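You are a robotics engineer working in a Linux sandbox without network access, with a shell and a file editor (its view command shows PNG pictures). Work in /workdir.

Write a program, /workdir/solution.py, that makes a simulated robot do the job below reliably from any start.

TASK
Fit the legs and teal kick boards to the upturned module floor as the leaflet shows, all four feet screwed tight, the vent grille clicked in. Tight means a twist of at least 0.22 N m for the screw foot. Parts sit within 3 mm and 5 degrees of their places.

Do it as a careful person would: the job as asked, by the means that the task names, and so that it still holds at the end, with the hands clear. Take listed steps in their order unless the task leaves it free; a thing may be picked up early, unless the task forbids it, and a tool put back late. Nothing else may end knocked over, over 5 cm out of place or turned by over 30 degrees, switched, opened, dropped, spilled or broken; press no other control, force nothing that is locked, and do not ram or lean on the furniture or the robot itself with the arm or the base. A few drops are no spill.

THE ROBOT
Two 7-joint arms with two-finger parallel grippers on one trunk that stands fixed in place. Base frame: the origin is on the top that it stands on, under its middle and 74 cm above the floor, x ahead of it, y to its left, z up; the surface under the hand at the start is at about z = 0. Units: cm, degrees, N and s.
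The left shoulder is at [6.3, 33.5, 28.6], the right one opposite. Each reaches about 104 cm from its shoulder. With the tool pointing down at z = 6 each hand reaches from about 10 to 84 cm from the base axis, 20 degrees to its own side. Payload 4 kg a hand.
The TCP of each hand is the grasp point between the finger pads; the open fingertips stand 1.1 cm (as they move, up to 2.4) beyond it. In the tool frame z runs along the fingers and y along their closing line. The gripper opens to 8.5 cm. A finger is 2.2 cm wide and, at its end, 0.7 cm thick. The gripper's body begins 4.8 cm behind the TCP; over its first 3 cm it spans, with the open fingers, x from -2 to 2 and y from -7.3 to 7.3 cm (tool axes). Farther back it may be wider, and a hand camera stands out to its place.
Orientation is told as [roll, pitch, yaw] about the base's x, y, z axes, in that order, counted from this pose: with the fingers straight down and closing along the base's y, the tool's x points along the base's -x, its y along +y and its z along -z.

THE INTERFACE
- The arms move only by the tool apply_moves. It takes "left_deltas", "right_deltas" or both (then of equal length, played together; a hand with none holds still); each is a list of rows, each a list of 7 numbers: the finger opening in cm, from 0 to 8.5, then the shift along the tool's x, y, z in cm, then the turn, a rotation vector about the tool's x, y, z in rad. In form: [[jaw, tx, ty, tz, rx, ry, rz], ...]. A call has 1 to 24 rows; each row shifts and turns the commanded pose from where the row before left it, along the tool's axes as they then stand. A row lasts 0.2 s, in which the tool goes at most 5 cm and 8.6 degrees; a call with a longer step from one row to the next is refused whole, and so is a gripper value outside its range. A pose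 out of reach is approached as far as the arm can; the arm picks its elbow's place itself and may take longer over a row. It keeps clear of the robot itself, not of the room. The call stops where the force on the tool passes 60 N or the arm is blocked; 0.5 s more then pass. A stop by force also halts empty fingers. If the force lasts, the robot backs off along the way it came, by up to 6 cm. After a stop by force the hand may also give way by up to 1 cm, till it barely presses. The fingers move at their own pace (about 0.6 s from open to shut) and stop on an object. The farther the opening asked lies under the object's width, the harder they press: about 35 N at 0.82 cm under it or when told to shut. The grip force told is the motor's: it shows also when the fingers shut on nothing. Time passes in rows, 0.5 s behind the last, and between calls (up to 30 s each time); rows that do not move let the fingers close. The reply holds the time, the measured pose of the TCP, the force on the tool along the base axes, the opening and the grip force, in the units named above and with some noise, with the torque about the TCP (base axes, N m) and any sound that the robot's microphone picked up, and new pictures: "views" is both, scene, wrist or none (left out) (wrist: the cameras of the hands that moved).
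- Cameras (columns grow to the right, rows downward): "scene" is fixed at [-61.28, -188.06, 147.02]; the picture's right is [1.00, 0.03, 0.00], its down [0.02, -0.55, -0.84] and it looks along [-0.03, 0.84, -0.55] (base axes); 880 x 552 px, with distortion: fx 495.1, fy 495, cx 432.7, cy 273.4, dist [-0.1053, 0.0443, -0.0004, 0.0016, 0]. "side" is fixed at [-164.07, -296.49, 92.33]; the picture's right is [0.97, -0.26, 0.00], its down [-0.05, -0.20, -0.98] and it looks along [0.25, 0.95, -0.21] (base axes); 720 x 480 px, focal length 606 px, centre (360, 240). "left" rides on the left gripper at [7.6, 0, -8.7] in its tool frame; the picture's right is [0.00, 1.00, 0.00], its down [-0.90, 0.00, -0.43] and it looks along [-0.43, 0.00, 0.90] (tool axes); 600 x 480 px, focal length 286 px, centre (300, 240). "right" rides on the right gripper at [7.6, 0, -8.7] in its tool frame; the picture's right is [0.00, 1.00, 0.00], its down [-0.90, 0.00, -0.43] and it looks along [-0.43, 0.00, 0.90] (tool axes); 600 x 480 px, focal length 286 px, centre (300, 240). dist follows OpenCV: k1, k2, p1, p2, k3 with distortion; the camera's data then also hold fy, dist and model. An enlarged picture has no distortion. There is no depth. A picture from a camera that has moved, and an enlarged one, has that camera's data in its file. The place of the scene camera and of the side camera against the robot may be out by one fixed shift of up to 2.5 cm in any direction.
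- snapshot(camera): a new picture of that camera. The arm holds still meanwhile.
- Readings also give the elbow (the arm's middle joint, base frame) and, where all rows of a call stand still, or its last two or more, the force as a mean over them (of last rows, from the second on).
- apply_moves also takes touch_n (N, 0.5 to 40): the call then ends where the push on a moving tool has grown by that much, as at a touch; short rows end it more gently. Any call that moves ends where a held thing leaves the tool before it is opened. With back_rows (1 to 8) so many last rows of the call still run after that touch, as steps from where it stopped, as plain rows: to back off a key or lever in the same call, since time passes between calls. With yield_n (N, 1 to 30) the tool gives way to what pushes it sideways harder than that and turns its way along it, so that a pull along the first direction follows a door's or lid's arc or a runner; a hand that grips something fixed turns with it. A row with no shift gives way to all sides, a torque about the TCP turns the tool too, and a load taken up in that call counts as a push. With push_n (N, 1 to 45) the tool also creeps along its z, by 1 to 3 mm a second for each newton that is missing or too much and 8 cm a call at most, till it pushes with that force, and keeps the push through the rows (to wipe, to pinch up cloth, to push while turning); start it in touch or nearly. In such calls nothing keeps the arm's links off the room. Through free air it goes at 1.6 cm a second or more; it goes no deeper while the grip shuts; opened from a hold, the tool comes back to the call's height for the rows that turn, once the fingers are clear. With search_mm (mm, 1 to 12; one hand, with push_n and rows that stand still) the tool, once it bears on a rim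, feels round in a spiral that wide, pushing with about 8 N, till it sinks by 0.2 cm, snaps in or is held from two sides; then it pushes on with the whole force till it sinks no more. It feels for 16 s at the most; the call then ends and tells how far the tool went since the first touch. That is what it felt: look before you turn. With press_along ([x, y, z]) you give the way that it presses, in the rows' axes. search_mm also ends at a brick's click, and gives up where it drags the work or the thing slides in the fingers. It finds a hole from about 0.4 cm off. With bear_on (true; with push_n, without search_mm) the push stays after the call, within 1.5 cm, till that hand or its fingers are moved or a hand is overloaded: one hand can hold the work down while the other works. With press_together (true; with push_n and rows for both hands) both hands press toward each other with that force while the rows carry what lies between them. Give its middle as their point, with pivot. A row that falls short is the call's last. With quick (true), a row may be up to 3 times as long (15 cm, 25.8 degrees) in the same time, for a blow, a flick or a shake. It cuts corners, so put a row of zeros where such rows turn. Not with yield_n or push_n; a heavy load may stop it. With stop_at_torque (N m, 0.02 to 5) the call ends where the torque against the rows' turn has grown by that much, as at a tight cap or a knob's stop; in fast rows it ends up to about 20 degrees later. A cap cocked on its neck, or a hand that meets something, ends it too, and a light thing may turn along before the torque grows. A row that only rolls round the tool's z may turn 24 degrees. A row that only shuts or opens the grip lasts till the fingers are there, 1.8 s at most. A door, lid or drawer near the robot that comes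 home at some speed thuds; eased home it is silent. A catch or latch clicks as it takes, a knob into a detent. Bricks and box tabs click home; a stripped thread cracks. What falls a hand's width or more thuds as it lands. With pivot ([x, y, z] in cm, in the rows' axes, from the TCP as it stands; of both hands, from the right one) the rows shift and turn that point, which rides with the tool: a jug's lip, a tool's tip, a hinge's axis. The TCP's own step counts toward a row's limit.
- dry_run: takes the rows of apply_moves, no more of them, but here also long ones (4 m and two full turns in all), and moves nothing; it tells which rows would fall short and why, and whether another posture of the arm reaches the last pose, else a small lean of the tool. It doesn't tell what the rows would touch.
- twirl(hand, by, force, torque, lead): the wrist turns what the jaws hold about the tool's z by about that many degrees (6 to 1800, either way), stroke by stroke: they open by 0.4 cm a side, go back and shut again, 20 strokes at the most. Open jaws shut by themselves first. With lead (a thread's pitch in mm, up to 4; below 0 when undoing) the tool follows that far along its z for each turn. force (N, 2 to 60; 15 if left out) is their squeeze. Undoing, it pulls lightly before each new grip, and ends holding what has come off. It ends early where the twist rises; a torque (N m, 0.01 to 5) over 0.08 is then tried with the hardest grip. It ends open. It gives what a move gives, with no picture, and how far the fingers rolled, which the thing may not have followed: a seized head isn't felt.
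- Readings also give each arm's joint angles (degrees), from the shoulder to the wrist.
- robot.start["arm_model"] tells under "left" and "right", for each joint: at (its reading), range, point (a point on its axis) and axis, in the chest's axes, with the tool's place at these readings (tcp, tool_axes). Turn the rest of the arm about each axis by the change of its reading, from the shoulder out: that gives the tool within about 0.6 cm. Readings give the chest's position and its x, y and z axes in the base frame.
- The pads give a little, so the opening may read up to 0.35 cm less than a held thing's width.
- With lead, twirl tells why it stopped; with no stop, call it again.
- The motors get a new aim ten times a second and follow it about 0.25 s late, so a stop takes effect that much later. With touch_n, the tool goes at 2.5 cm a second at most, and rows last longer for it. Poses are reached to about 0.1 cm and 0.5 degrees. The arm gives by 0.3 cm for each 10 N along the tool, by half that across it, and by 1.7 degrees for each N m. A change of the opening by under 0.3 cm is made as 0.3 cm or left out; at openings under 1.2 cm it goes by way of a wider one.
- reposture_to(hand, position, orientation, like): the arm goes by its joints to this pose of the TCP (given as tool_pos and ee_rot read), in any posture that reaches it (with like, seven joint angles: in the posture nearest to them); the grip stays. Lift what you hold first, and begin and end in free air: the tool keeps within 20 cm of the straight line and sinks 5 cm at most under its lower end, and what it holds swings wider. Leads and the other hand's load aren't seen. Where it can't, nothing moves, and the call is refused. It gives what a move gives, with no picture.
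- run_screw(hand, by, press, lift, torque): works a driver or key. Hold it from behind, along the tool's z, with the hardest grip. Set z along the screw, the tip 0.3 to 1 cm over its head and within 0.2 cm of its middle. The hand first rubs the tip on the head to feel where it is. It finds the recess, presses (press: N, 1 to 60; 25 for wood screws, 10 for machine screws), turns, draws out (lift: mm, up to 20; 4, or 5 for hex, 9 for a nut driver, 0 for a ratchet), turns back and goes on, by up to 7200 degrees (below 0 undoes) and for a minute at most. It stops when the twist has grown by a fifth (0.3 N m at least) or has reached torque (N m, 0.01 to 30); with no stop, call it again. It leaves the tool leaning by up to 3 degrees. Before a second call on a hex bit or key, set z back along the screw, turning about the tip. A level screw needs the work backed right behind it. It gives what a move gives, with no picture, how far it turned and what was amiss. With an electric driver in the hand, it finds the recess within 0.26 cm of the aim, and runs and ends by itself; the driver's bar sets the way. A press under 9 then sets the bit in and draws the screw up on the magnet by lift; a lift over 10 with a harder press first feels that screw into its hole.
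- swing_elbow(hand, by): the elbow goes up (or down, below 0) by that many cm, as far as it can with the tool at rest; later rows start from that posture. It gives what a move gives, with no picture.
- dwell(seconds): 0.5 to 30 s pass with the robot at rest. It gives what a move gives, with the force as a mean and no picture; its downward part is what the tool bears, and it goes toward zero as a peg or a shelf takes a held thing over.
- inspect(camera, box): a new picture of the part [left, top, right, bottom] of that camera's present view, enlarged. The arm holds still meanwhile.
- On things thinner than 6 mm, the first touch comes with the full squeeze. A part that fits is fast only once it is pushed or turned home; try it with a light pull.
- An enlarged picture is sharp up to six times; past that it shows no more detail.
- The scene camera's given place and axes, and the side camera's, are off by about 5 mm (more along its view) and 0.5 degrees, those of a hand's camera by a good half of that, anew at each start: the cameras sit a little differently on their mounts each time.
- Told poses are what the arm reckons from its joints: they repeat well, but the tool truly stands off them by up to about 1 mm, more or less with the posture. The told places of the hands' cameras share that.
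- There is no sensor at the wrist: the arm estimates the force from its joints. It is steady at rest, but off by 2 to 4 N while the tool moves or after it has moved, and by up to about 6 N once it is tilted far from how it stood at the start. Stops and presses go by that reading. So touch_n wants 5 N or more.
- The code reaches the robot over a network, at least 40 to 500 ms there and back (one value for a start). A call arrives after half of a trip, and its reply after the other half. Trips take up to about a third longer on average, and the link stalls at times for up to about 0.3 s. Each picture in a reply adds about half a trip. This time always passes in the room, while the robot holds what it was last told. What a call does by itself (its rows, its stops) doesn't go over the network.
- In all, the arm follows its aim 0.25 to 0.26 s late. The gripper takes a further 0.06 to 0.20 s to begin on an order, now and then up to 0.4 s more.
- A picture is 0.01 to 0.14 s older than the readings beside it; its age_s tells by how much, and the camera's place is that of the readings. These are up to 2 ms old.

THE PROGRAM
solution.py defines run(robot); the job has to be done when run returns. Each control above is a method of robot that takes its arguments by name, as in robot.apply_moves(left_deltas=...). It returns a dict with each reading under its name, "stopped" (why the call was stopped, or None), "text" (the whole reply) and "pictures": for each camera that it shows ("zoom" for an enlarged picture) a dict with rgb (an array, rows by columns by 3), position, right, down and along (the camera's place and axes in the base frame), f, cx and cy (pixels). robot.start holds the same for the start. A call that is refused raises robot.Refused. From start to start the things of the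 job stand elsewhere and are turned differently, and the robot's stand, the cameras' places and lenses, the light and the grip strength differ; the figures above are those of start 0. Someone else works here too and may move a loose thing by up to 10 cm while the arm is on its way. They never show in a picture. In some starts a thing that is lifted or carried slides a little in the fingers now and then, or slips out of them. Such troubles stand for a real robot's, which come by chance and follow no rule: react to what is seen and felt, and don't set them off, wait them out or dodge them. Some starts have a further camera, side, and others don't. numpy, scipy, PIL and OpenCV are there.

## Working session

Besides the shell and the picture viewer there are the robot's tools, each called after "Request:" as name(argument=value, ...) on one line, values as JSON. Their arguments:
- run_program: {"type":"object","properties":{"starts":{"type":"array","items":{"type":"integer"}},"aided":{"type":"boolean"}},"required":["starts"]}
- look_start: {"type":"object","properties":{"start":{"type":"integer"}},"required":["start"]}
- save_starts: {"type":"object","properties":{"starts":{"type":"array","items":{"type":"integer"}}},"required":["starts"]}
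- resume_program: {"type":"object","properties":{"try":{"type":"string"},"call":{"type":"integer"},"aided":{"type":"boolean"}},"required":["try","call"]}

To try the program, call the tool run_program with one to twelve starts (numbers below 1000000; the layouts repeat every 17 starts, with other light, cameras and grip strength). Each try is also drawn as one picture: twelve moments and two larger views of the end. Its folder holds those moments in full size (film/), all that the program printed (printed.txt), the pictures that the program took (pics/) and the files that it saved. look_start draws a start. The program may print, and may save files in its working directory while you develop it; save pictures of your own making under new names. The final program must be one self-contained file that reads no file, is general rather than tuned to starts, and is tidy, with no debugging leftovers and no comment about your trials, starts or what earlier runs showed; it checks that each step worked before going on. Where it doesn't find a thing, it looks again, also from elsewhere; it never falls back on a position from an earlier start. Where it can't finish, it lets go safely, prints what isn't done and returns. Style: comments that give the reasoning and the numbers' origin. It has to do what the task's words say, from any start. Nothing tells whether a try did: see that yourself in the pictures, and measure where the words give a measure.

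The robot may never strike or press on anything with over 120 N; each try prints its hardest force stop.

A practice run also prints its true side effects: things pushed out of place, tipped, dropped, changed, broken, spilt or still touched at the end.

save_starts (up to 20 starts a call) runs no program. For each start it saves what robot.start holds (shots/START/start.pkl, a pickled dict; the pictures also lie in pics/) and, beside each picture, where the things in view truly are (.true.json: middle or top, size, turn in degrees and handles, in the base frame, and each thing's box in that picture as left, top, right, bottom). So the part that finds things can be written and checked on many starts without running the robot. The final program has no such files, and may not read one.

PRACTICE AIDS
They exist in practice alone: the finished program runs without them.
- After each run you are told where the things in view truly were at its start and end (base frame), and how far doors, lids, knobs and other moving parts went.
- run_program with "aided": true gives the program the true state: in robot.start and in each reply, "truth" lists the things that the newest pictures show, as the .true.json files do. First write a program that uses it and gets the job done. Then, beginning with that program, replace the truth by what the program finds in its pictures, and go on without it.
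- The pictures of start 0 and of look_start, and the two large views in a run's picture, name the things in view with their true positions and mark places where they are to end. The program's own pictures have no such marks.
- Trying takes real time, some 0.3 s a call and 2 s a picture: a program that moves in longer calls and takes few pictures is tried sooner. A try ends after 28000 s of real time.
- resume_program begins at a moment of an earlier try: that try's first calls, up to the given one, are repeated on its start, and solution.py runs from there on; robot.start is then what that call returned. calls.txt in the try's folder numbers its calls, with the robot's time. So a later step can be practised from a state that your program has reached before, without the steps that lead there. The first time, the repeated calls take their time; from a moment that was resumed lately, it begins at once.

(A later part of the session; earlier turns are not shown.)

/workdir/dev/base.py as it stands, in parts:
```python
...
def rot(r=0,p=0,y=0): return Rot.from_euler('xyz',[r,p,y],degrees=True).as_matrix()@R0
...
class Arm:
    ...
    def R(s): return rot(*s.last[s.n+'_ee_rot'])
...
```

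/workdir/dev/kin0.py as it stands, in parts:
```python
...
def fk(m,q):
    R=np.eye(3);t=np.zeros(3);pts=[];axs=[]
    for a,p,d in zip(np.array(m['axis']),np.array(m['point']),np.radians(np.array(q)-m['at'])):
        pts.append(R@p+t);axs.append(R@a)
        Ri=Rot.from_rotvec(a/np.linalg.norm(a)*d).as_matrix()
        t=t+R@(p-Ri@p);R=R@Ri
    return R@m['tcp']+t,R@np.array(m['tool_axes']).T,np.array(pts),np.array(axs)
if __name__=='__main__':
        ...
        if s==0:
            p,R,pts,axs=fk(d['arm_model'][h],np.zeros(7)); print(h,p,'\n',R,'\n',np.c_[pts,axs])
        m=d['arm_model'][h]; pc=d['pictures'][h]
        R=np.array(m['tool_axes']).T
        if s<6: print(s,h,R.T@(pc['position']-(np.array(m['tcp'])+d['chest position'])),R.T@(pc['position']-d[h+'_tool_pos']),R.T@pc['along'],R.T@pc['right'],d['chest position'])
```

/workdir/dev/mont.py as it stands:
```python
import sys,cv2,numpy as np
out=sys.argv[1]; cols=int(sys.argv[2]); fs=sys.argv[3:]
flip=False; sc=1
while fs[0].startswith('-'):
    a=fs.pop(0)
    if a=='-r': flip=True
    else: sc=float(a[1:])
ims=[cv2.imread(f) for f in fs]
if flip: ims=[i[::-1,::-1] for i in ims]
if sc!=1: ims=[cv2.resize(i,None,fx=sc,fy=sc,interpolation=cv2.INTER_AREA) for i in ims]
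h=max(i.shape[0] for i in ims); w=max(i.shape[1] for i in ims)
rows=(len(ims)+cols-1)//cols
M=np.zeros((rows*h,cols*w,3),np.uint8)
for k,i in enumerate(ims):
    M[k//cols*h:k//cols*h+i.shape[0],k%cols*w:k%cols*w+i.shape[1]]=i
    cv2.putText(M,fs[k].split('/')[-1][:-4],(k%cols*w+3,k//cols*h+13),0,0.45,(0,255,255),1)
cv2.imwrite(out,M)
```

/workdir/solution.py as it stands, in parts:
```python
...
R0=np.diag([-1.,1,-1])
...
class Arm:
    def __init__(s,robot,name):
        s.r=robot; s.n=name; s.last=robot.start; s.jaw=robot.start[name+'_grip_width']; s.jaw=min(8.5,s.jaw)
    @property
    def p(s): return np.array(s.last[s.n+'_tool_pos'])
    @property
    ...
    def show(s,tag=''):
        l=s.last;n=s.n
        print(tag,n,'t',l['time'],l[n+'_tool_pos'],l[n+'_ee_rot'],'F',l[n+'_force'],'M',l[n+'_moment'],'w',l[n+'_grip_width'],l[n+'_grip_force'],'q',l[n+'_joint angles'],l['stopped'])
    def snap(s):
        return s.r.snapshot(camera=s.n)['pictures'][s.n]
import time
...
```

```bash
cd /workdir/runs/006_start0/pics; ls *.png | tr '\n' ' '; f=($(ls *_right.png | tail -n +2)); python3 /workdir/dev/mont.py /workdir/pics/m1.png 3 ${f[0]} ${f[3]} ${f[5]} ${f[8]} ${f[9]} ${f[11]}; python3 - <<'E'
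import json,glob,re,sys,numpy as np
sys.path.insert(0,'/workdir/dev')
from base import *
np.set_printoptions(precision=3,suppress=True)
L=[l for l in open('../printed.txt') if l.startswith(' right t')]
for l,f in zip(L,sorted(glob.glob('*_right.json'))[1:]):
    a=re.findall(r'\[.*?\]',l); p=np.array(eval(a[0])); R=rot(*eval(a[1])); c=json.load(open(f))
    print(f,R.T@(c['position']-p),R.T@c['along'],R.T@c['right'])
E
```

```text
000_left.png 000_right.png 000_scene.png 000_side.png 013_right.png 016_right.png 018_right.png 021_right.png 023_right.png 026_right.png 028_right.png 031_right.png 033_right.png 036_right.png 040_right.png 044_right.png 048_left.png 050_left.png 052_left.png 055_left.png 057_left.png 059_left.png 062_left.png 064_left.png 068_left.png 071_left.png 075_left.png 078_left.png 082_left.png 013_right.json [ 7.732 -0.008 -8.583] [-0.429  0.     0.903] [0.002 1.    0.001]
016_right.json [ 7.654  0.195 -8.624] [-0.431 -0.     0.902] [-0.003  1.    -0.001]
018_right.json [ 7.549  0.066 -8.724] [-0.432 -0.     0.902] [-0.003  1.    -0.001]
021_right.json [ 7.635  0.092 -8.664] [-0.43   0.002  0.903] [ 0.001  1.    -0.002]
023_right.json [ 7.77  -0.027 -8.677] [-0.429  0.001  0.903] [ 0.002  1.    -0.   ]
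026_right.json [ 7.776  0.056 -8.651] [-0.43   0.003  0.903] [ 0.002  1.    -0.002]
028_right.json [ 7.677 -0.112 -8.684] [-0.425  0.003  0.905] [ 0.002  1.    -0.003]
031_right.json [ 7.613  0.123 -8.673] [-0.43   0.002  0.903] [-0.001  1.    -0.003]
033_right.json [ 7.567  0.079 -8.684] [-0.432  0.003  0.902] [-0.     1.    -0.003]
036_right.json [ 7.732 -0.013 -8.7  ] [-0.43   0.002  0.903] [ 0.004  1.    -0.   ]
040_right.json [ 7.64   0.101 -8.664] [-0.43   0.001  0.903] [ 0.001  1.    -0.001]
044_right.json [ 7.75  -0.035 -8.623] [-0.429  0.001  0.903] [ 0.     1.    -0.001]
```

View /workdir/pics/m1.png

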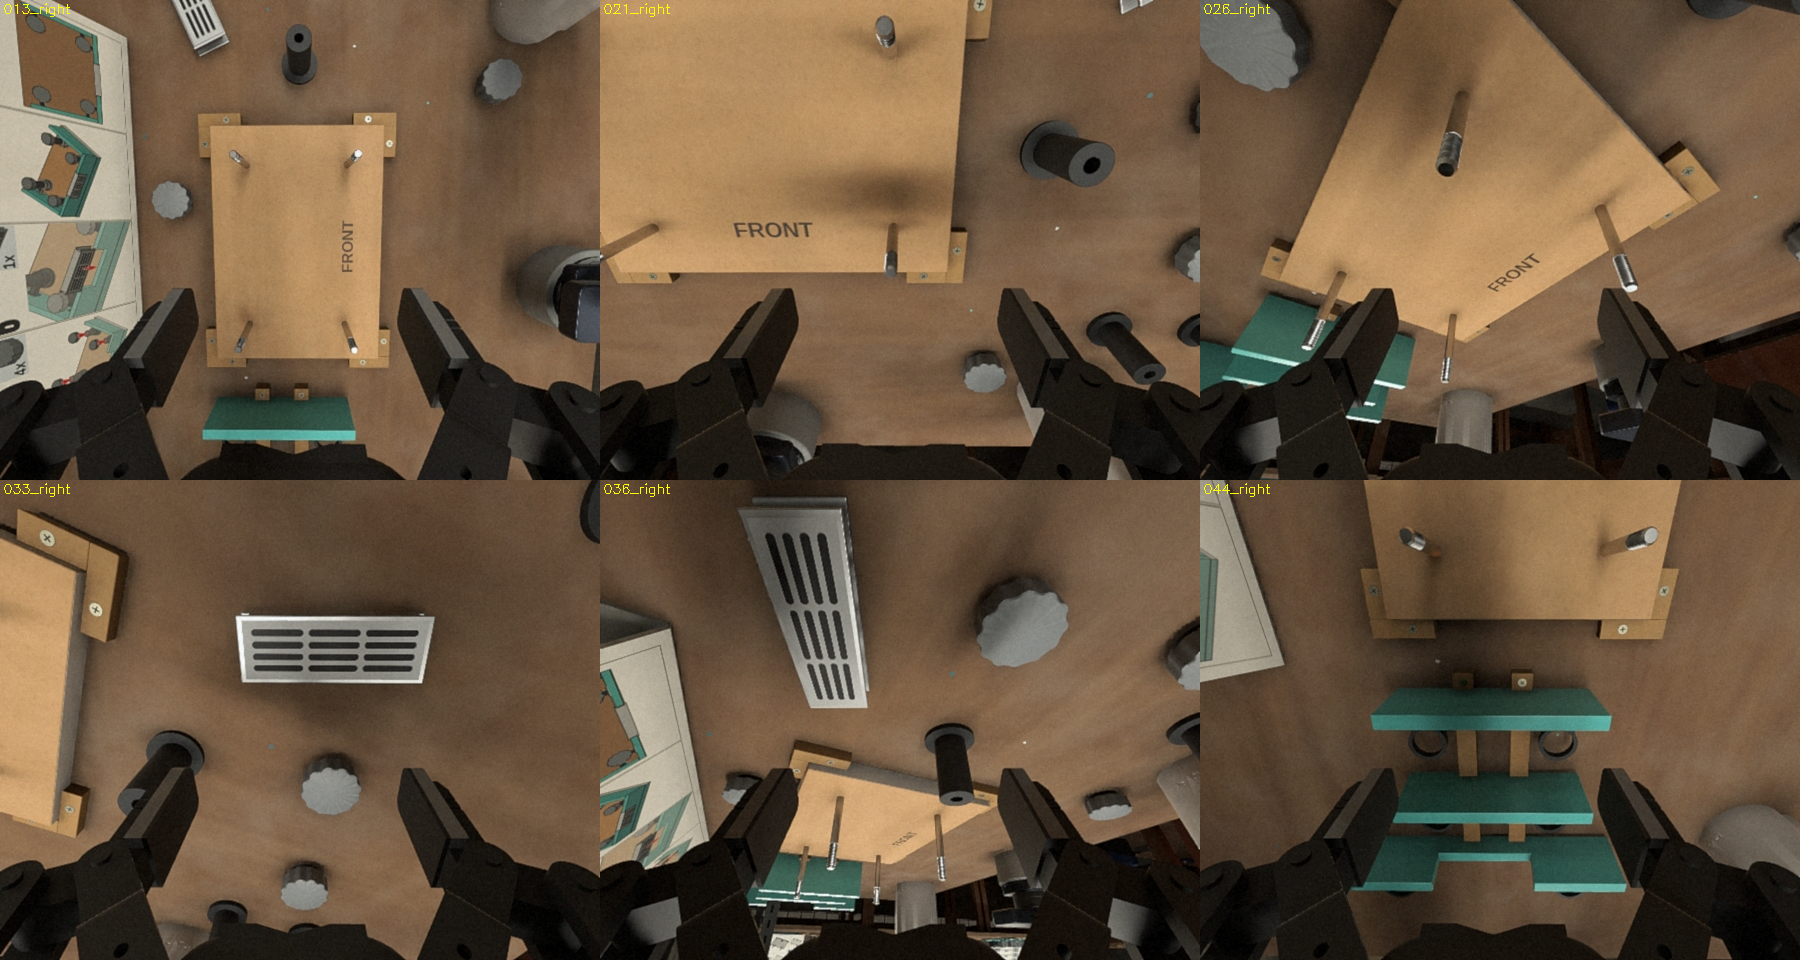

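```bash
cd /workdir; cat > dev/meas.py <<'E'
# offline: measure shape parameters by edge fitting over many views
import numpy as np, cv2, json, glob, sys
from scipy.spatial.transform import Rotation as Rot
from scipy.optimize import least_squares
from scipy.ndimage import map_coordinates
np.set_printoptions(precision=3,suppress=True,linewidth=160)
def load(f,hand=None):
    c=json.load(open(f[:-4]+'.json')); im=cv2.imread(f)[...,::-1].astype(np.float32)
    R=np.array([c['right'],c['down'],c['along']]); u,_,vt=np.linalg.svd(R)
    return dict(im=cv2.GaussianBlur(im,(0,0),0.7),p=np.array(c['position']),R=u@vt,f=c['f'],c=np.array([c['cx'],c['cy']]),hand=hand or f.split('_')[-1][:-4],name=f)
def campose(v,cal):
    return v['p']+v['R'].T@cal[3:],Rot.from_rotvec(cal[:3]/20).as_matrix()@v['R']
def proj(v,cal,P):
    p,R=campose(v,cal); q=(P-p)@R.T
    return q[:,:2]/np.maximum(q[:,2:],.1)*v['f']+v['c']-PIX
PIX=0.5
def line(a,b,n):
    a=np.array(a,float);b=np.array(b,float);s=(np.arange(n)+.5)/n
    return a+s[:,None]*(b-a),np.tile((b-a)/np.linalg.norm(b-a),(n,1))
def circ(x,y,z,r,n):
    a=np.arange(n)*2*np.pi/n
    return np.c_[x+r*np.cos(a),y+r*np.sin(a),z+0*a],np.c_[-np.sin(a),np.cos(a),0*a]
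def sil(x,y,r,z0,z1,e,n):
    d=e[:2]-[x,y];D=np.hypot(*d);a=np.arctan2(d[1],d[0]);b=np.arccos(min(r/D,1))
    return [line([x+r*np.cos(t),y+r*np.sin(t),z0],[x+r*np.cos(t),y+r*np.sin(t),z1],n) for t in(a-b,a+b)]
def rect(x0,x1,y0,y1,z,nx,ny): return [line([x0,y,z],[x1,y,z],nx) for y in(y0,y1)]+[line([x,y0,z],[x,y1,z],ny) for x in(x0,x1)]
def hit(P,e,solids,eps=.04):
    D=e-P;D=np.where(abs(D)<1e-9,1e-9,D);h=np.zeros(len(P),bool)
    for s in solids:
        if len(s)==2:
            a=(np.array(s[0])+eps-P)/D;b=(np.array(s[1])-eps-P)/D
            h|=np.maximum(np.minimum(a,b).max(1),0)<np.minimum(np.maximum(a,b).min(1),1)
        else:
            x,y,z0,z1,ro,ri=s
            a=(z0+eps-P[:,2])/D[:,2];b=(z1-eps-P[:,2])/D[:,2]
            t0=np.maximum(np.minimum(a,b),0);t1=np.minimum(np.maximum(a,b),1)
            Q=P[:,:2]-[x,y];d=D[:,:2]
            tm=np.clip(-(Q*d).sum(1)/(d*d).sum(1),t0,np.maximum(t0,t1))
            r=lambda t:np.hypot(*(Q+t[:,None]*d).T)
            h|=(t0<t1)&(r(tm)<ro-eps)&(np.maximum(r(t0),r(t1))>ri+eps*(ri>0))
    return h
FM=np.zeros((480,600),np.uint8)
cv2.fillPoly(FM,[np.array([[0,365],[90,350],[165,275],[212,275],[212,425],[388,425],[388,275],[435,275],[510,350],[600,365],[600,480],[0,480]])],1)
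def fit(views,parts,par,free,ranges=(8,5,3,2,2),draw=None,mask=True):
    # parts: list of (model fn(par,eye)->(edges,solids), pose fn(par)->(R,t))
    def cal(par,h): return np.array([par.get(f'{h}{i}',0.) for i in range(6)])
    def samples(par,v):
        e,_=campose(v,cal(par,v['hand']));Ps=[];Ts=[];S=[]
        for m,ps in parts:
            R,t=ps(par);ed,so=m(par,R.T@(e-t))
            Ps+= [p@R.T+t for p,_ in ed];Ts+=[q@R.T for _,q in ed];S.append((R,t,so))
        return np.vstack(Ps),np.vstack(Ts),S,e
    for rg in ranges:
        M=[]
        for v in views:
            P,T,S,e=samples(par,v);c=cal(par,v['hand'])
            u=proj(v,c,P);t=proj(v,c,P+.01*T)-u;ln=np.linalg.norm(t,axis=1);t/=ln[:,None]+1e-9;n=np.c_[-t[:,1],t[:,0]]
            ok=(u>6).all(1)&(u<[594,474]).all(1)&((P-e)@v['R'][2]>2)
            if mask and v['f']<300: ok&=FM[np.clip(u[:,1],0,479).astype(int),np.clip(u[:,0],0,599).astype(int)]==0
            for R,tt,so in S: ok&=~hit((P-tt)@R,R.T@(e-tt),so)
            i=np.flatnonzero(ok);k=np.arange(-rg-1,rg+1.01,.5)*max(1,v['f']/600)
            g=u[i,None,None]+k[None,:,None,None]*n[i,None,None]+np.array([-1.5,0,1.5])[None,None,:,None]*t[i,None,None]
            pr=np.stack([map_coordinates(v['im'][...,ch],[g[...,1],g[...,0]],order=1,mode='nearest').mean(2) for ch in range(3)],-1)
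            gr=np.linalg.norm(pr[:,2:]-pr[:,:-2],axis=2);kk=k[1:-1]
            pk=(gr[:,1:-1]>=gr[:,2:])&(gr[:,1:-1]>gr[:,:-2])
            sc=gr[:,1:-1]*pk*np.exp(-.5*(kk[1:-1]/kk.max())**2);j=sc.argmax(1)+1;ar=np.arange(len(i))
            a,b,cc=gr[ar,j-1],gr[ar,j],gr[ar,j+1]
            off=kk[j]+(k[1]-k[0])*.5*(a-cc)/np.minimum(a-2*b+cc,-1e-6)
            good=(sc.max(1,initial=0)>4)
            M.append((i[good],n[i[good]],(u[i]+off[:,None]*n[i])[good],np.minimum(b[good]/15,1)))
        def res(x):
            q=dict(par);q.update(zip(free,x));o=[]
            for v,(i,n,m,w) in zip(views,M):
                o.append(((proj(v,cal(q,v['hand']),samples(q,v)[0][i])-m)*n).sum(1)*w)
            return np.concatenate(o+[.3*(x-x0)])
        x0=np.array([par.get(k,0.) for k in free])
        r=least_squares(res,x0,loss='cauchy',f_scale=max(.4,rg/5),max_nfev=5);par.update(zip(free,r.x))
    print('n',len(r.fun),'mad',np.median(abs(r.fun)).round(3),{k:round(float(par[k]),3) for k in free})
    if draw:
        for v,(i,n,m,w) in zip(views,M):
            im=cv2.resize(v['im'][...,::-1].astype(np.uint8),None,fx=2,fy=2,interpolation=cv2.INTER_CUBIC)
            u=proj(v,cal(par,v['hand']),samples(par,v)[0][i]);d=((u-m)*n).sum(1)
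            for a,dd in zip(u,d): cv2.circle(im,tuple(((a+.5)*2-.5).round().astype(int).tolist()),1,(0,255,0) if abs(dd)<.7 else (0,0,255),-1)
            cv2.imwrite(f"{draw}_{v['name'].split('/')[-1]}",im)
    return par
def floor(p,e):
    ed=rect(-p['fx'],p['fx'],-p['fy'],p['fy'],p['ft'],30,40);so=[([-p['fx'],-p['fy'],0],[p['fx'],p['fy'],p['ft']])]
    for x in(p['sx0'],p['sx1']):
        for y in(-p['sy'],p['sy']):
            ed+=sil(x,y,p['sr'],2.2,6.2,e,8)+sil(x,y,p['sr2'],6.7,8.2,e,5)+[circ(x,y,p['st'],p['sr3'],8)];so.append((x,y,0,p['st'],p['sr'],0))
    return ed,so
def leg(p,e):
    return [circ(0,0,p['lh'],p['lr'],24),circ(0,0,p['lh'],p['lb'],12),circ(0,0,p['lf'],p['lR'],30),circ(0,0,0,p['lR'],30)]+sil(0,0,p['lr'],1,5.4,e,8),[(0,0,0,p['lf'],p['lR'],0),(0,0,0,p['lh'],p['lr'],0)]
def board(L,k):
    def m(p,e):
        h=p[k+'L']/2;t=p['bt'];H=p['bh'];ed=[];so=[]
        if k=='s': ed+=rect(-h,h,-t/2,t/2,H,20,3);so.append(([-h,-t/2,0],[h,t/2,H]))
        else:
            n=p['nw']/2;z=p['nz']
            ed+=rect(-h,-n,-t/2,t/2,H,12,3)+rect(n,h,-t/2,t/2,H,12,3)+rect(-n,n,-t/2,t/2,z,12,3)
            ed+=[line([x,y,z],[x,y,H],5) for x in(-n,n) for y in(-t/2,t/2)]
            so+=[([-h,-t/2,0],[h,t/2,z]),([-h,-t/2,0],[-n,t/2,H]),([n,-t/2,0],[h,t/2,H])]
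        ed+=[line([x,y,0],[x,y,H],8) for x in(-h,h) for y in(-t/2,t/2)]+rect(-h,h,-t/2,t/2,0,20,2)
        for x in(p[k+'x0'],p[k+'x1']):
            for z in(p[k+'z0'],p[k+'z1']): ed+=[circ(x,p[k+'y'],z,p['ro'],24),circ(x,p[k+'y'],z,p['ri'],24)]
            so+=[(x,p[k+'y'],p[k+'z0'],p[k+'z1'],p['ro'],p['ri']),([x-.6,0,p[k+'z0']],[x+.6,p[k+'y']-p['ri'],p[k+'z1']+.1])]
        return ed,so
    return m
def at(n): return lambda p:(Rot.from_euler('z',p.get(n+'a',0),degrees=True).as_matrix(),np.array([p[n+'X'],p[n+'Y'],p.get(n+'Z',0)]))
if __name__=='__main__':
    d='runs/006_start0/pics/'
    views=[load(f) for f in sorted(glob.glob(d+'0[1-4]*_right.png'))]+[load(f) for f in [d+'048_left.png',d+'050_left.png',d+'064_left.png']+['runs/002_start0/pics/009_left.png']+['runs/003_start0/pics/%s.png'%s for s in('009_left','013_left','015_left','018_right','022_right')]]+[load('runs/003_start0/pics/010_zoom.png','left')]
    par=dict(fx=10,fy=14,ft=1.6,sx0=-6,sx1=6,sy=10,sr=.4,sr2=.4,sr3=.35,st=8.5,FX=32.5,FY=-5,lh=5.6,lr=1.3,lb=.5,lf=.5,lR=2.1,AX=32.2,AY=-26.2,BX=14.7,BY=-36,
      sL=17,lL=28,bt=1.2,bh=5.8,nw=10,nz=2.4,ro=1.7,ri=1.4,sx0_=0,S1X=34.5,S1Y=15.5,S1Z=.5,S2X=34.5,S2Y=24.5,S2Z=.5,LX=35.5,LY=33.5,LZ=.5)
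    cams=[f'{h}{i}' for h in('left','right') for i in range(6)]
    parts=[(floor,at('F')),(leg,at('A')),(leg,at('B'))]
    par=fit(views,parts,par,cams,(10,6))
    par=fit(views,parts,par,cams+'ft sx0 sx1 sy sr sr2 sr3 st FX FY Fa lh lr lb lf lR AX AY BX BY fx fy'.split(),(6,4,3,2,2),'pics/f')
    json.dump(par,open('dev/par.json','w'))
E
time python3 dev/meas.py; python3 dev/mont.py pics/m1.png 3 -0.5 pics/f_013_right.png pics/f_021_right.png pics/f_026_right.png pics/f_044_right.png pics/f_064_left.png pics/f_036_right.png
```

```text
n 4542 mad 0.971 {'left0': 0.115, 'left1': 0.001, 'left2': -0.083, 'left3': -0.142, 'left4': -0.36, 'left5': -0.15, 'right0': 0.116, 'right1': 0.109, 'right2': -0.096, 'right3': 0.086, 'right4': -0.093, 'right5': 0.225}
n 4340 mad 0.247 {'left0': 0.051, 'left1': -0.02, 'left2': -0.116, 'left3': -0.211, 'left4': -0.097, 'left5': -0.258, 'right0': 0.14, 'right1': 0.161, 'right2': -0.053, 'right3': 0.206, 'right4': -0.141, 'right5': 0.187, 'ft': 1.706, 'sx0': -5.79, 'sx1': 5.814, 'sy': 9.499, 'sr': 0.385, 'sr2': 0.234, 'sr3': 0.287, 'st': 8.463, 'FX': 32.524, 'FY': -5.163, 'Fa': -0.056, 'lh': 5.537, 'lr': 1.285, 'lb': 0.453, 'lf': 0.051, 'lR': 2.118, 'AX': 32.218, 'AY': -26.35, 'BX': 14.717, 'BY': -36.189, 'fx': 9.986, 'fy': 13.989}
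real	0m39.249s
user	0m41.561s
sys	0m0.288s
```

View /workdir/pics/m1.png

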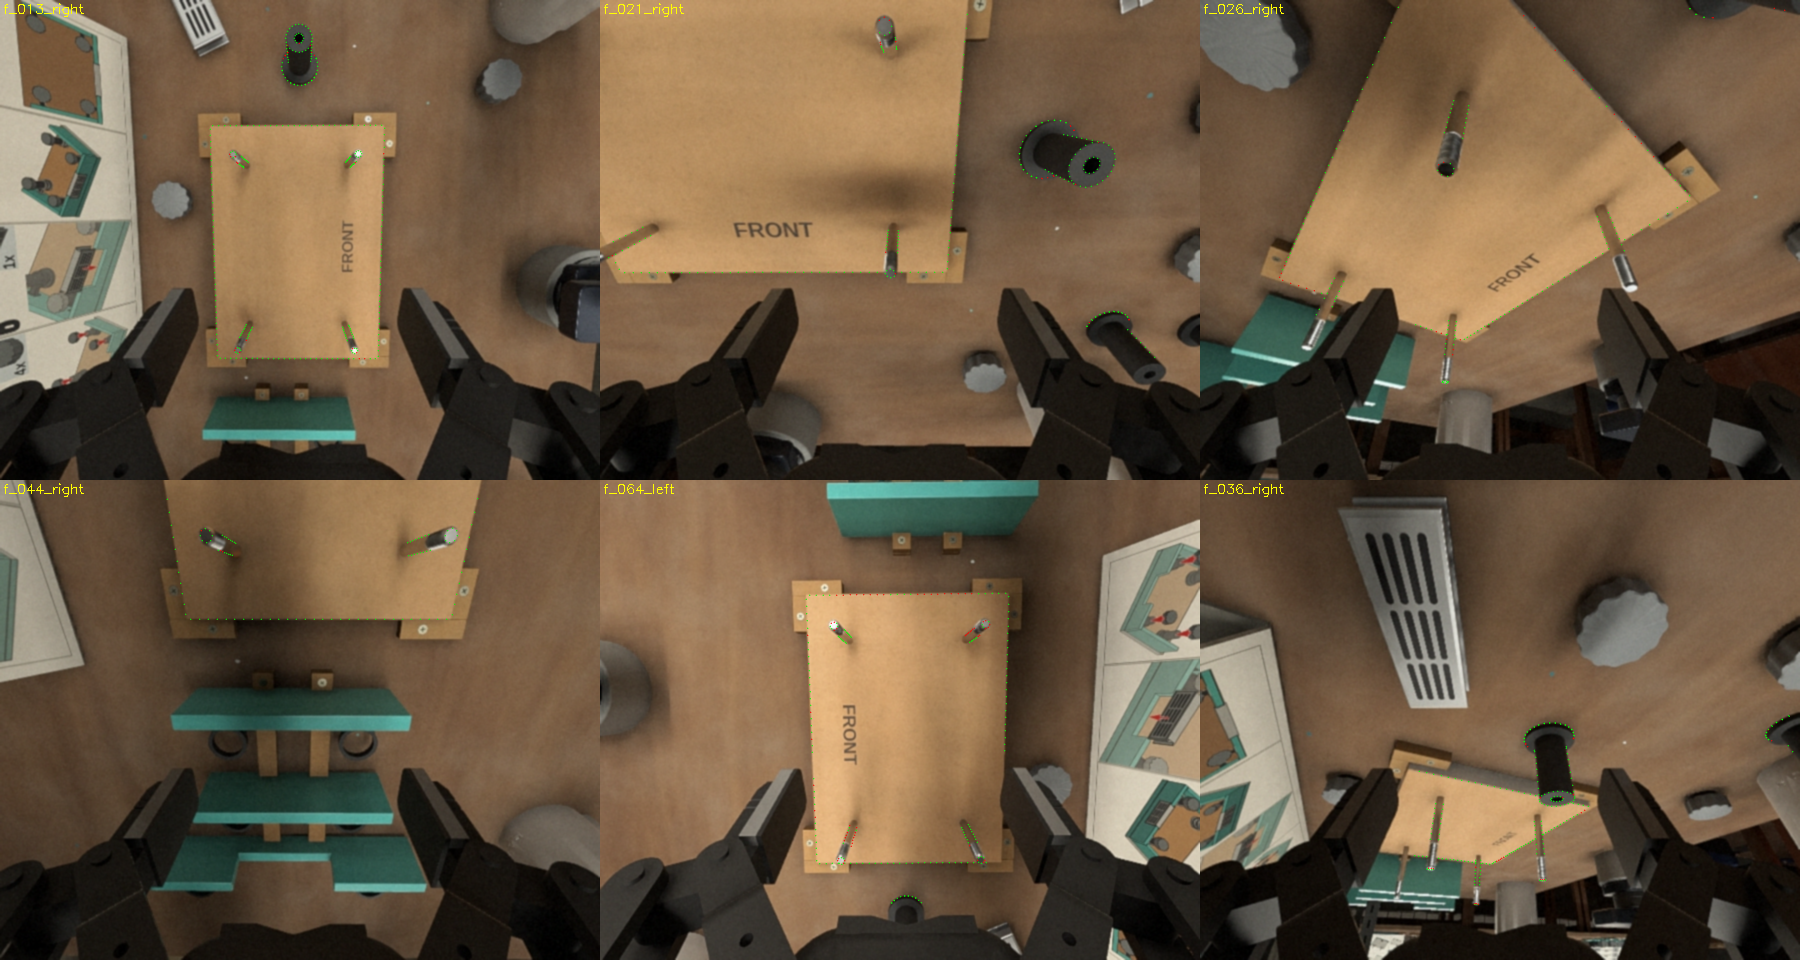

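```bash
cd /workdir; cat > dev/kin.py <<'E'
import numpy as np, cv2, pickle
from scipy.spatial.transform import Rotation as Rot
np.set_printoptions(precision=2,suppress=True,linewidth=160)
DOWN=np.diag([-1.,1,-1])
def rot(r=0,p=0,y=0): return Rot.from_euler('xyz',[r,p,y],degrees=True).as_matrix()@DOWN
def rpy(R): return Rot.from_matrix(R@DOWN).as_euler('xyz',degrees=True)
def turn(axis,a):
    x,y,z=axis;K=np.array([[0,-z,y],[z,0,-x],[-y,x,0]]);a=np.asarray(a,float)[...,None,None]
    return np.eye(3)+np.sin(a)*K+(1-np.cos(a))*(K@K)
def wrap(a): return (a+180)%360-180
Y,Z=(0,1,0),(0,0,1)
class Chain:
    def __init__(s,m,chest):
        s.at=np.array(m['at']);s.lo,s.hi=np.array(m['range']).T
        s.pt=np.array(m['point'])+chest;s.ax=np.array(m['axis']);s.ax/=np.linalg.norm(s.ax,axis=1)[:,None]
        s.tcp=np.array(m['tcp'])+chest;s.R=np.array(m['tool_axes']).T
        p,R,pt,ax=(a[0] for a in s.fk(np.zeros((1,7))))
        s.R0=R;s.sign=np.sign(ax.sum(1));s.sh=np.r_[pt[0,:2],pt[1,2]]
        s.l1,s.l2,s.l3=pt[3,2]-pt[1,2],pt[5,2]-pt[3,2],p[2]-pt[5,2]
    def fk(s,q):
        R=np.tile(np.eye(3),(len(q),1,1));t=np.zeros((len(q),3));P=[];A=[]
        for a,p,d in zip(s.ax,s.pt,np.radians(q-s.at).T):
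            P.append(R@p+t);A.append(R@a);R=R@turn(a,d);t=P[-1]-R@p
        return R@s.tcp+t,R@s.R,np.stack(P,1),np.stack(A,1)
    def ik(s,p,R,sw):
        w=p-s.l3*R[:,2]-s.sh;d=np.linalg.norm(w);u=w/d
        v=np.array(Z)-u[2]*u;v/=np.linalg.norm(v);sw=np.radians(sw)[:,None]
        ca=np.clip((s.l1**2+d*d-s.l2**2)/(2*s.l1*d),-1,.999)
        e1=ca*u+np.sqrt(1-ca*ca)*(np.cos(sw)*v+np.sin(sw)*np.cross(u,v));e2=w-s.l1*e1
        a1,a2=np.arctan2(e1[:,1],e1[:,0]),np.arccos(e1[:,2]);M=turn(Z,a1)@turn(Y,a2)
        e=np.einsum('nji,nj->ni',M,e2);a3,a4=np.arctan2(e[:,1],e[:,0]),np.arctan2(np.hypot(e[:,0],e[:,1]),e[:,2])
        W=(M@turn(Z,a3)@turn(Y,a4)).transpose(0,2,1)@R@s.R0.T
        q=np.degrees(np.c_[a1,a2,a3,a4,np.arctan2(W[:,1,2],W[:,0,2]),np.arccos(np.clip(W[:,2,2],-1,1)),np.arctan2(W[:,2,1],-W[:,2,0])])
        q=np.vstack([q,q*[1,-1,1,1,1,1,1]+[180,0,180,0,0,0,0]]);q=np.vstack([q,q*[1,1,1,1,1,-1,1]+[0,0,0,0,180,0,180]])
        q,ok=s.track(wrap(q*s.sign),p,R)
        return q,ok
    def track(s,q,p,R,n=5):
        for i in range(n+1):
            pp,RR,P,A=s.fk(q)
            e=np.c_[(p-pp)/30,.5*np.cross(RR,R,axis=-2).sum(-1)]
            if i==n: return q,np.abs(e).max(1)<.002
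            J=np.concatenate([np.cross(A,pp[:,None]-P)/30,A],2)
            q=q+np.clip(np.degrees(J@np.linalg.solve(J.transpose(0,2,1)@J+1e-4*np.eye(6),e[...,None]))[...,0],-20,20)
    def margin(s,q): return np.minimum(q-s.lo,s.hi-q)
SW=np.arange(-60,61,10.)
class Arm:
    def __init__(s,robot,name):
        s.r=robot; s.n=name; s.last=robot.start; s.jaw=min(8.5,robot.start[name+'_grip_width'])
        s.c=Chain(robot.start['arm_model'][name],np.array(robot.start['chest position']));s.k=0
    @property
    def p(s): return np.array(s.last[s.n+'_tool_pos'])
    @property
    def R(s): return rot(*s.last[s.n+'_ee_rot'])
    @property
    def q(s): return np.array(s.last[s.n+'_joint angles'])
    def jump(s,p,R):
        p=np.array(p,float);q,ok=s.c.ik(p,R,SW);m=s.c.margin(q)
        cost=(np.tile(SW,4)/30)**2+(np.maximum(0,20-m)**2).sum(1)/50+np.abs(q-s.q).sum(1)/200+1e3*(~ok|(m.min(1)<1))
        for i in np.argsort(cost)[:4]:
            if cost[i]>1e3: break
            pp=s.c.fk(s.q+np.linspace(0,1,20)[:,None]*(q[i]-s.q))[0];d=(p-s.p)/np.linalg.norm(p-s.p+1e-6)
            info='dev %.1f sink %.1f'%(np.linalg.norm(np.cross(pp-s.p,d),axis=1).max(),min(p[2],s.p[2])-pp[:,2].min())
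            try:
                s.last=s.r.reposture_to(hand=s.n,position=p.tolist(),orientation=rpy(R).tolist(),like=q[i].tolist())
                print('jump',info,'dq',np.abs(s.q-q[i]).max().round(1),s.last['stopped']);return True
            except s.r.Refused as e: print('refused',info,e)
        print('no jump',p);return False
    def rows(s,p,R,jaw,step=4.5,deg=8):
        p0,R0_=s.p,s.R
        rv=Rot.from_matrix(R0_.T@R).as_rotvec()
        n=int(max(1,np.ceil(np.linalg.norm(p-p0)/step),np.ceil(np.degrees(np.linalg.norm(rv))/deg)))
        out=[];Rc=R0_
        for i in range(n):
            out.append([jaw,*(Rc.T@(p-p0)/n),*(rv/n)])
            Rc=Rc@Rot.from_rotvec(rv/n).as_matrix()
        return [[float(v) for v in r] for r in out]
    def go(s,p=None,R=None,jaw=None,step=4.5,deg=8,**kw):
        p=s.p if p is None else np.array(p,float); R=s.R if R is None else R
        if jaw is not None: s.jaw=jaw
        rows=s.rows(p,R,s.jaw,step,deg)
        for i in range(0,len(rows),24):
            s.do(rows[i:i+24],**kw)
            if s.last['stopped']: break
        return s.last
    def do(s,rows,**kw):
        s.last=s.r.apply_moves(**{s.n+'_deltas':rows},**kw);return s.last
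    def grip(s,w): s.jaw=w; s.do([[w,0,0,0,0,0,0]]*2)
    def show(s,tag=''):
        l=s.last;n=s.n
        extra={k:v for k,v in l.items() if not k.startswith(('left','right','chest')) and k not in('text','time','truth','pictures','stopped')}
        print(tag,n[0],l['time'],l[n+'_tool_pos'],l[n+'_ee_rot'],'F',l[n+'_force'],'M',l[n+'_moment'],'w',l[n+'_grip_width'],l[n+'_grip_force'],'q4,7',s.q[[3,6]],l['stopped'] or '',extra or '')
    def snap(s,tag=''):
        s.do([[s.jaw,0,0,0,0,0,0]],views='wrist');s.k+=1
        d=dict(s.last['pictures'][s.n]);d.update(tp=s.p,tR=s.R,hand=s.n,w=s.last[s.n+'_grip_width'],truth=s.last.get('truth'))
        pickle.dump(d,open(f'v_{s.n}_{s.k:02d}{tag}.pkl','wb'));return d
def truth(r,name,near=None):
    t=[o for o in r['truth'] if o['name'].endswith(name)]
    return t if near is None else min(t,key=lambda o:np.hypot(*(np.array(o['centre'][:2])-near)))
E
cat dev/kin.py > solution.py; cat >> solution.py <<'E'
def run(robot):
    L=Arm(robot,'left');Rr=Arm(robot,'right')
    L.jump([34,30,26],rot(0,0,90))
    for p,o in [([34,27,22],(0,20,90)),([34,27,20],(0,20,180)),([34,27,20],(0,20,-90)),([36,18,14],(0,-15,-90)),([38,38,14],(0,0,-90)),([38,32,14],(-20,0,-90)),([32,30,14],(0,-10,180)),([40,33,14],(0,0,180)),([36,25,14],(0,-20,90)),([34,-5,20],(0,20,180)),([32,-5,20],(0,20,90)),([32,-5,20],(0,20,-90))]:
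        if L.jump(p,rot(*o)): L.snap()
    L.jump([36,8,35],rot(0,0,90))
    for p,o in [([32,-15,20],(0,20,-90)),([36,-33,16],(0,20,90)),([44,-33,10],(0,0,115)),([44,-33,10],(0,0,205)),([44,-33,10],(0,0,295)),([42,-36,10],(0,-25,65)),([35.3,-37.6,12],(0,0,90)),([35.3,-37.6,7],(0,0,180)),([35.3,-37.6,7],(0,-20,-90))]:
        if Rr.jump(p,rot(*o)): Rr.snap()
    Rr.jump([35,-30,30],rot(0,0,90))
    for p,o in [([33,-8,35],(0,-64,90)),([50,0,38],(0,-64,160))]:
        if Rr.jump(p,rot(*o)):
            for w in (8.5,4.3,1.2):
                L.grip(w); Rr.snap('g'); 
    for w in (8.5,7,6,5,4.3,3.5,2.6,1.8,1.2):
        L.grip(w); L.snap('w')
E
```

```text
(no output)
```

Request:
run_program(starts=[0], aided=true)

```text
start 0: the program ran to its end; ended at 216 s after 70 calls; force stops 0; side effects: none; picture: runs/007_start0/film.png
truly, at the start (base frame, cm): plinth leg middle [14.7, -36.0, 2.8], turned 165.0 degrees; plinth leg middle [14.7, -45.3, 2.8], turned -38.0 degrees; plinth leg middle [57.4, -43.3, 2.8], turned -99.0 degrees; plinth leg middle [32.2, -26.2, 2.8], turned -107.0 degrees; short kick board middle [34.5, 18.0, 3.4], turned 0.0 degrees; short kick board middle [34.5, 27.0, 3.4], turned 0.0 degrees; long kick board middle [35.5, 35.8, 3.4], turned 0.0 degrees; screw foot middle [35.3, -37.6, 1.1], turned 139.0 degrees; screw foot middle [23.7, -40.9, 1.1], turned -39.0 degrees; screw foot middle [47.3, -10.5, 1.1], turned -102.0 degrees; vent grille middle [44.4, -33.1, 0.9], turned 115.0 degrees; plinth leaflet middle [61.9, -8.2, 13.3], turned -90.0 degrees; module floor middle [32.5, -5.0, 4.3], turned -90.0 degrees
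truly, at the end (base frame, cm): plinth leg middle [14.7, -36.0, 2.8], turned 165.0 degrees; plinth leg middle [14.7, -45.3, 2.8], turned -38.0 degrees; plinth leg middle [57.4, -43.3, 2.8], turned -99.0 degrees; plinth leg middle [32.2, -26.2, 2.8], turned -107.0 degrees; short kick board middle [34.5, 18.0, 3.4], turned 0.0 degrees; short kick board middle [34.5, 27.0, 3.4], turned 0.0 degrees; long kick board middle [35.5, 35.8, 3.4], turned 0.0 degrees; screw foot middle [35.3, -37.6, 1.1], turned 139.0 degrees; screw foot middle [23.7, -40.9, 1.1], turned -39.0 degrees; screw foot middle [47.3, -10.5, 1.1], turned -102.0 degrees; vent grille middle [44.4, -33.1, 0.9], turned 115.0 degrees; module floor middle [32.5, -5.0, 4.3], turned -90.0 degrees; plinth leaflet middle [61.9, -8.2, 13.3], turned -90.0 degrees
jump dev 5.2 sink 0.0 dq 4.2 None
jump dev 0.6 sink -0.0 dq 0.5 None
jump dev 0.7 sink -0.0 dq 2.8 None
jump dev 2.3 sink 0.7 dq 0.9 None
jump dev 2.8 sink 0.0 dq 0.3 None
jump dev 1.4 sink 0.5 dq 1.0 None
jump dev 0.3 sink 0.2 dq 0.3 None
jump dev 0.2 sink -0.0 dq 1.6 None
jump dev 0.2 sink 0.1 dq 0.4 None
jump dev 0.6 sink 0.5 dq 1.2 None
jump dev 3.3 sink -0.1 dq 0.5 None
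jump dev 1.8 sink 1.4 dq 1.2 None
jump dev 2.3 sink 1.2 dq 2.3 None
jump dev 1.3 sink -0.0 dq 4.1 None
jump dev 5.1 sink 0.0 dq 2.0 None
jump dev 22.4 sink 0.0 dq 0.5 None
jump dev 1.0 sink -0.0 dq 2.2 None
jump dev 18.6 sink 0.0 dq 1.1 None
jump dev 0.0 sink 0.0 dq 3.0 None
jump dev 1.9 sink 0.7 dq 1.1 None
jump dev 1.7 sink 0.0 dq 1.9 None
jump dev 0.1 sink 0.0 dq 0.5 None
jump dev 2.8 sink 0.6 dq 0.7 None
jump dev 4.4 sink -0.0 dq 1.4 None
jump dev 6.2 sink 2.0 dq 2.6 None
no jump [50.  0. 38.]
```

```bash
cd /workdir; ls runs/007_start0 | tr '\n' ' '; cat > dev/pm.py <<'E'
import sys,pickle,cv2,numpy as np
out,cols,sc=sys.argv[1],int(sys.argv[2]),float(sys.argv[3]);fs=sys.argv[4:]
ims=[]
for f in fs:
    i=cv2.resize(pickle.load(open(f,'rb'))['rgb'][...,::-1].copy(),None,fx=sc,fy=sc,interpolation=cv2.INTER_AREA);cv2.putText(i,f.split('/')[-1][:-4],(3,13),0,.45,(0,255,255),1);ims.append(i)
while len(ims)%cols: ims.append(ims[0]*0)
cv2.imwrite(out,np.vstack([np.hstack(ims[i:i+cols]) for i in range(0,len(ims),cols)]))
E
cd runs/007_start0; python3 ../../dev/pm.py ../../pics/m1.png 3 1 v_right_1[0-2]g.pkl v_left_{13,17,21}w.pkl; python3 ../../dev/pm.py ../../pics/m2.png 3 1 v_left_0{4,6,7}.pkl v_right_0{6,8,9}.pkl
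```

```text
calls.txt film film.png pics printed.txt solution.py v_left_01.pkl v_left_02.pkl v_left_03.pkl v_left_04.pkl v_left_05.pkl v_left_06.pkl v_left_07.pkl v_left_08.pkl v_left_09.pkl v_left_10.pkl v_left_11.pkl v_left_12.pkl v_left_13w.pkl v_left_14w.pkl v_left_15w.pkl v_left_16w.pkl v_left_17w.pkl v_left_18w.pkl v_left_19w.pkl v_left_20w.pkl v_left_21w.pkl v_right_01.pkl v_right_02.pkl v_right_03.pkl v_right_04.pkl v_right_05.pkl v_right_06.pkl v_right_07.pkl v_right_08.pkl v_right_09.pkl v_right_10g.pkl v_right_11g.pkl v_right_12g.pkl 
```

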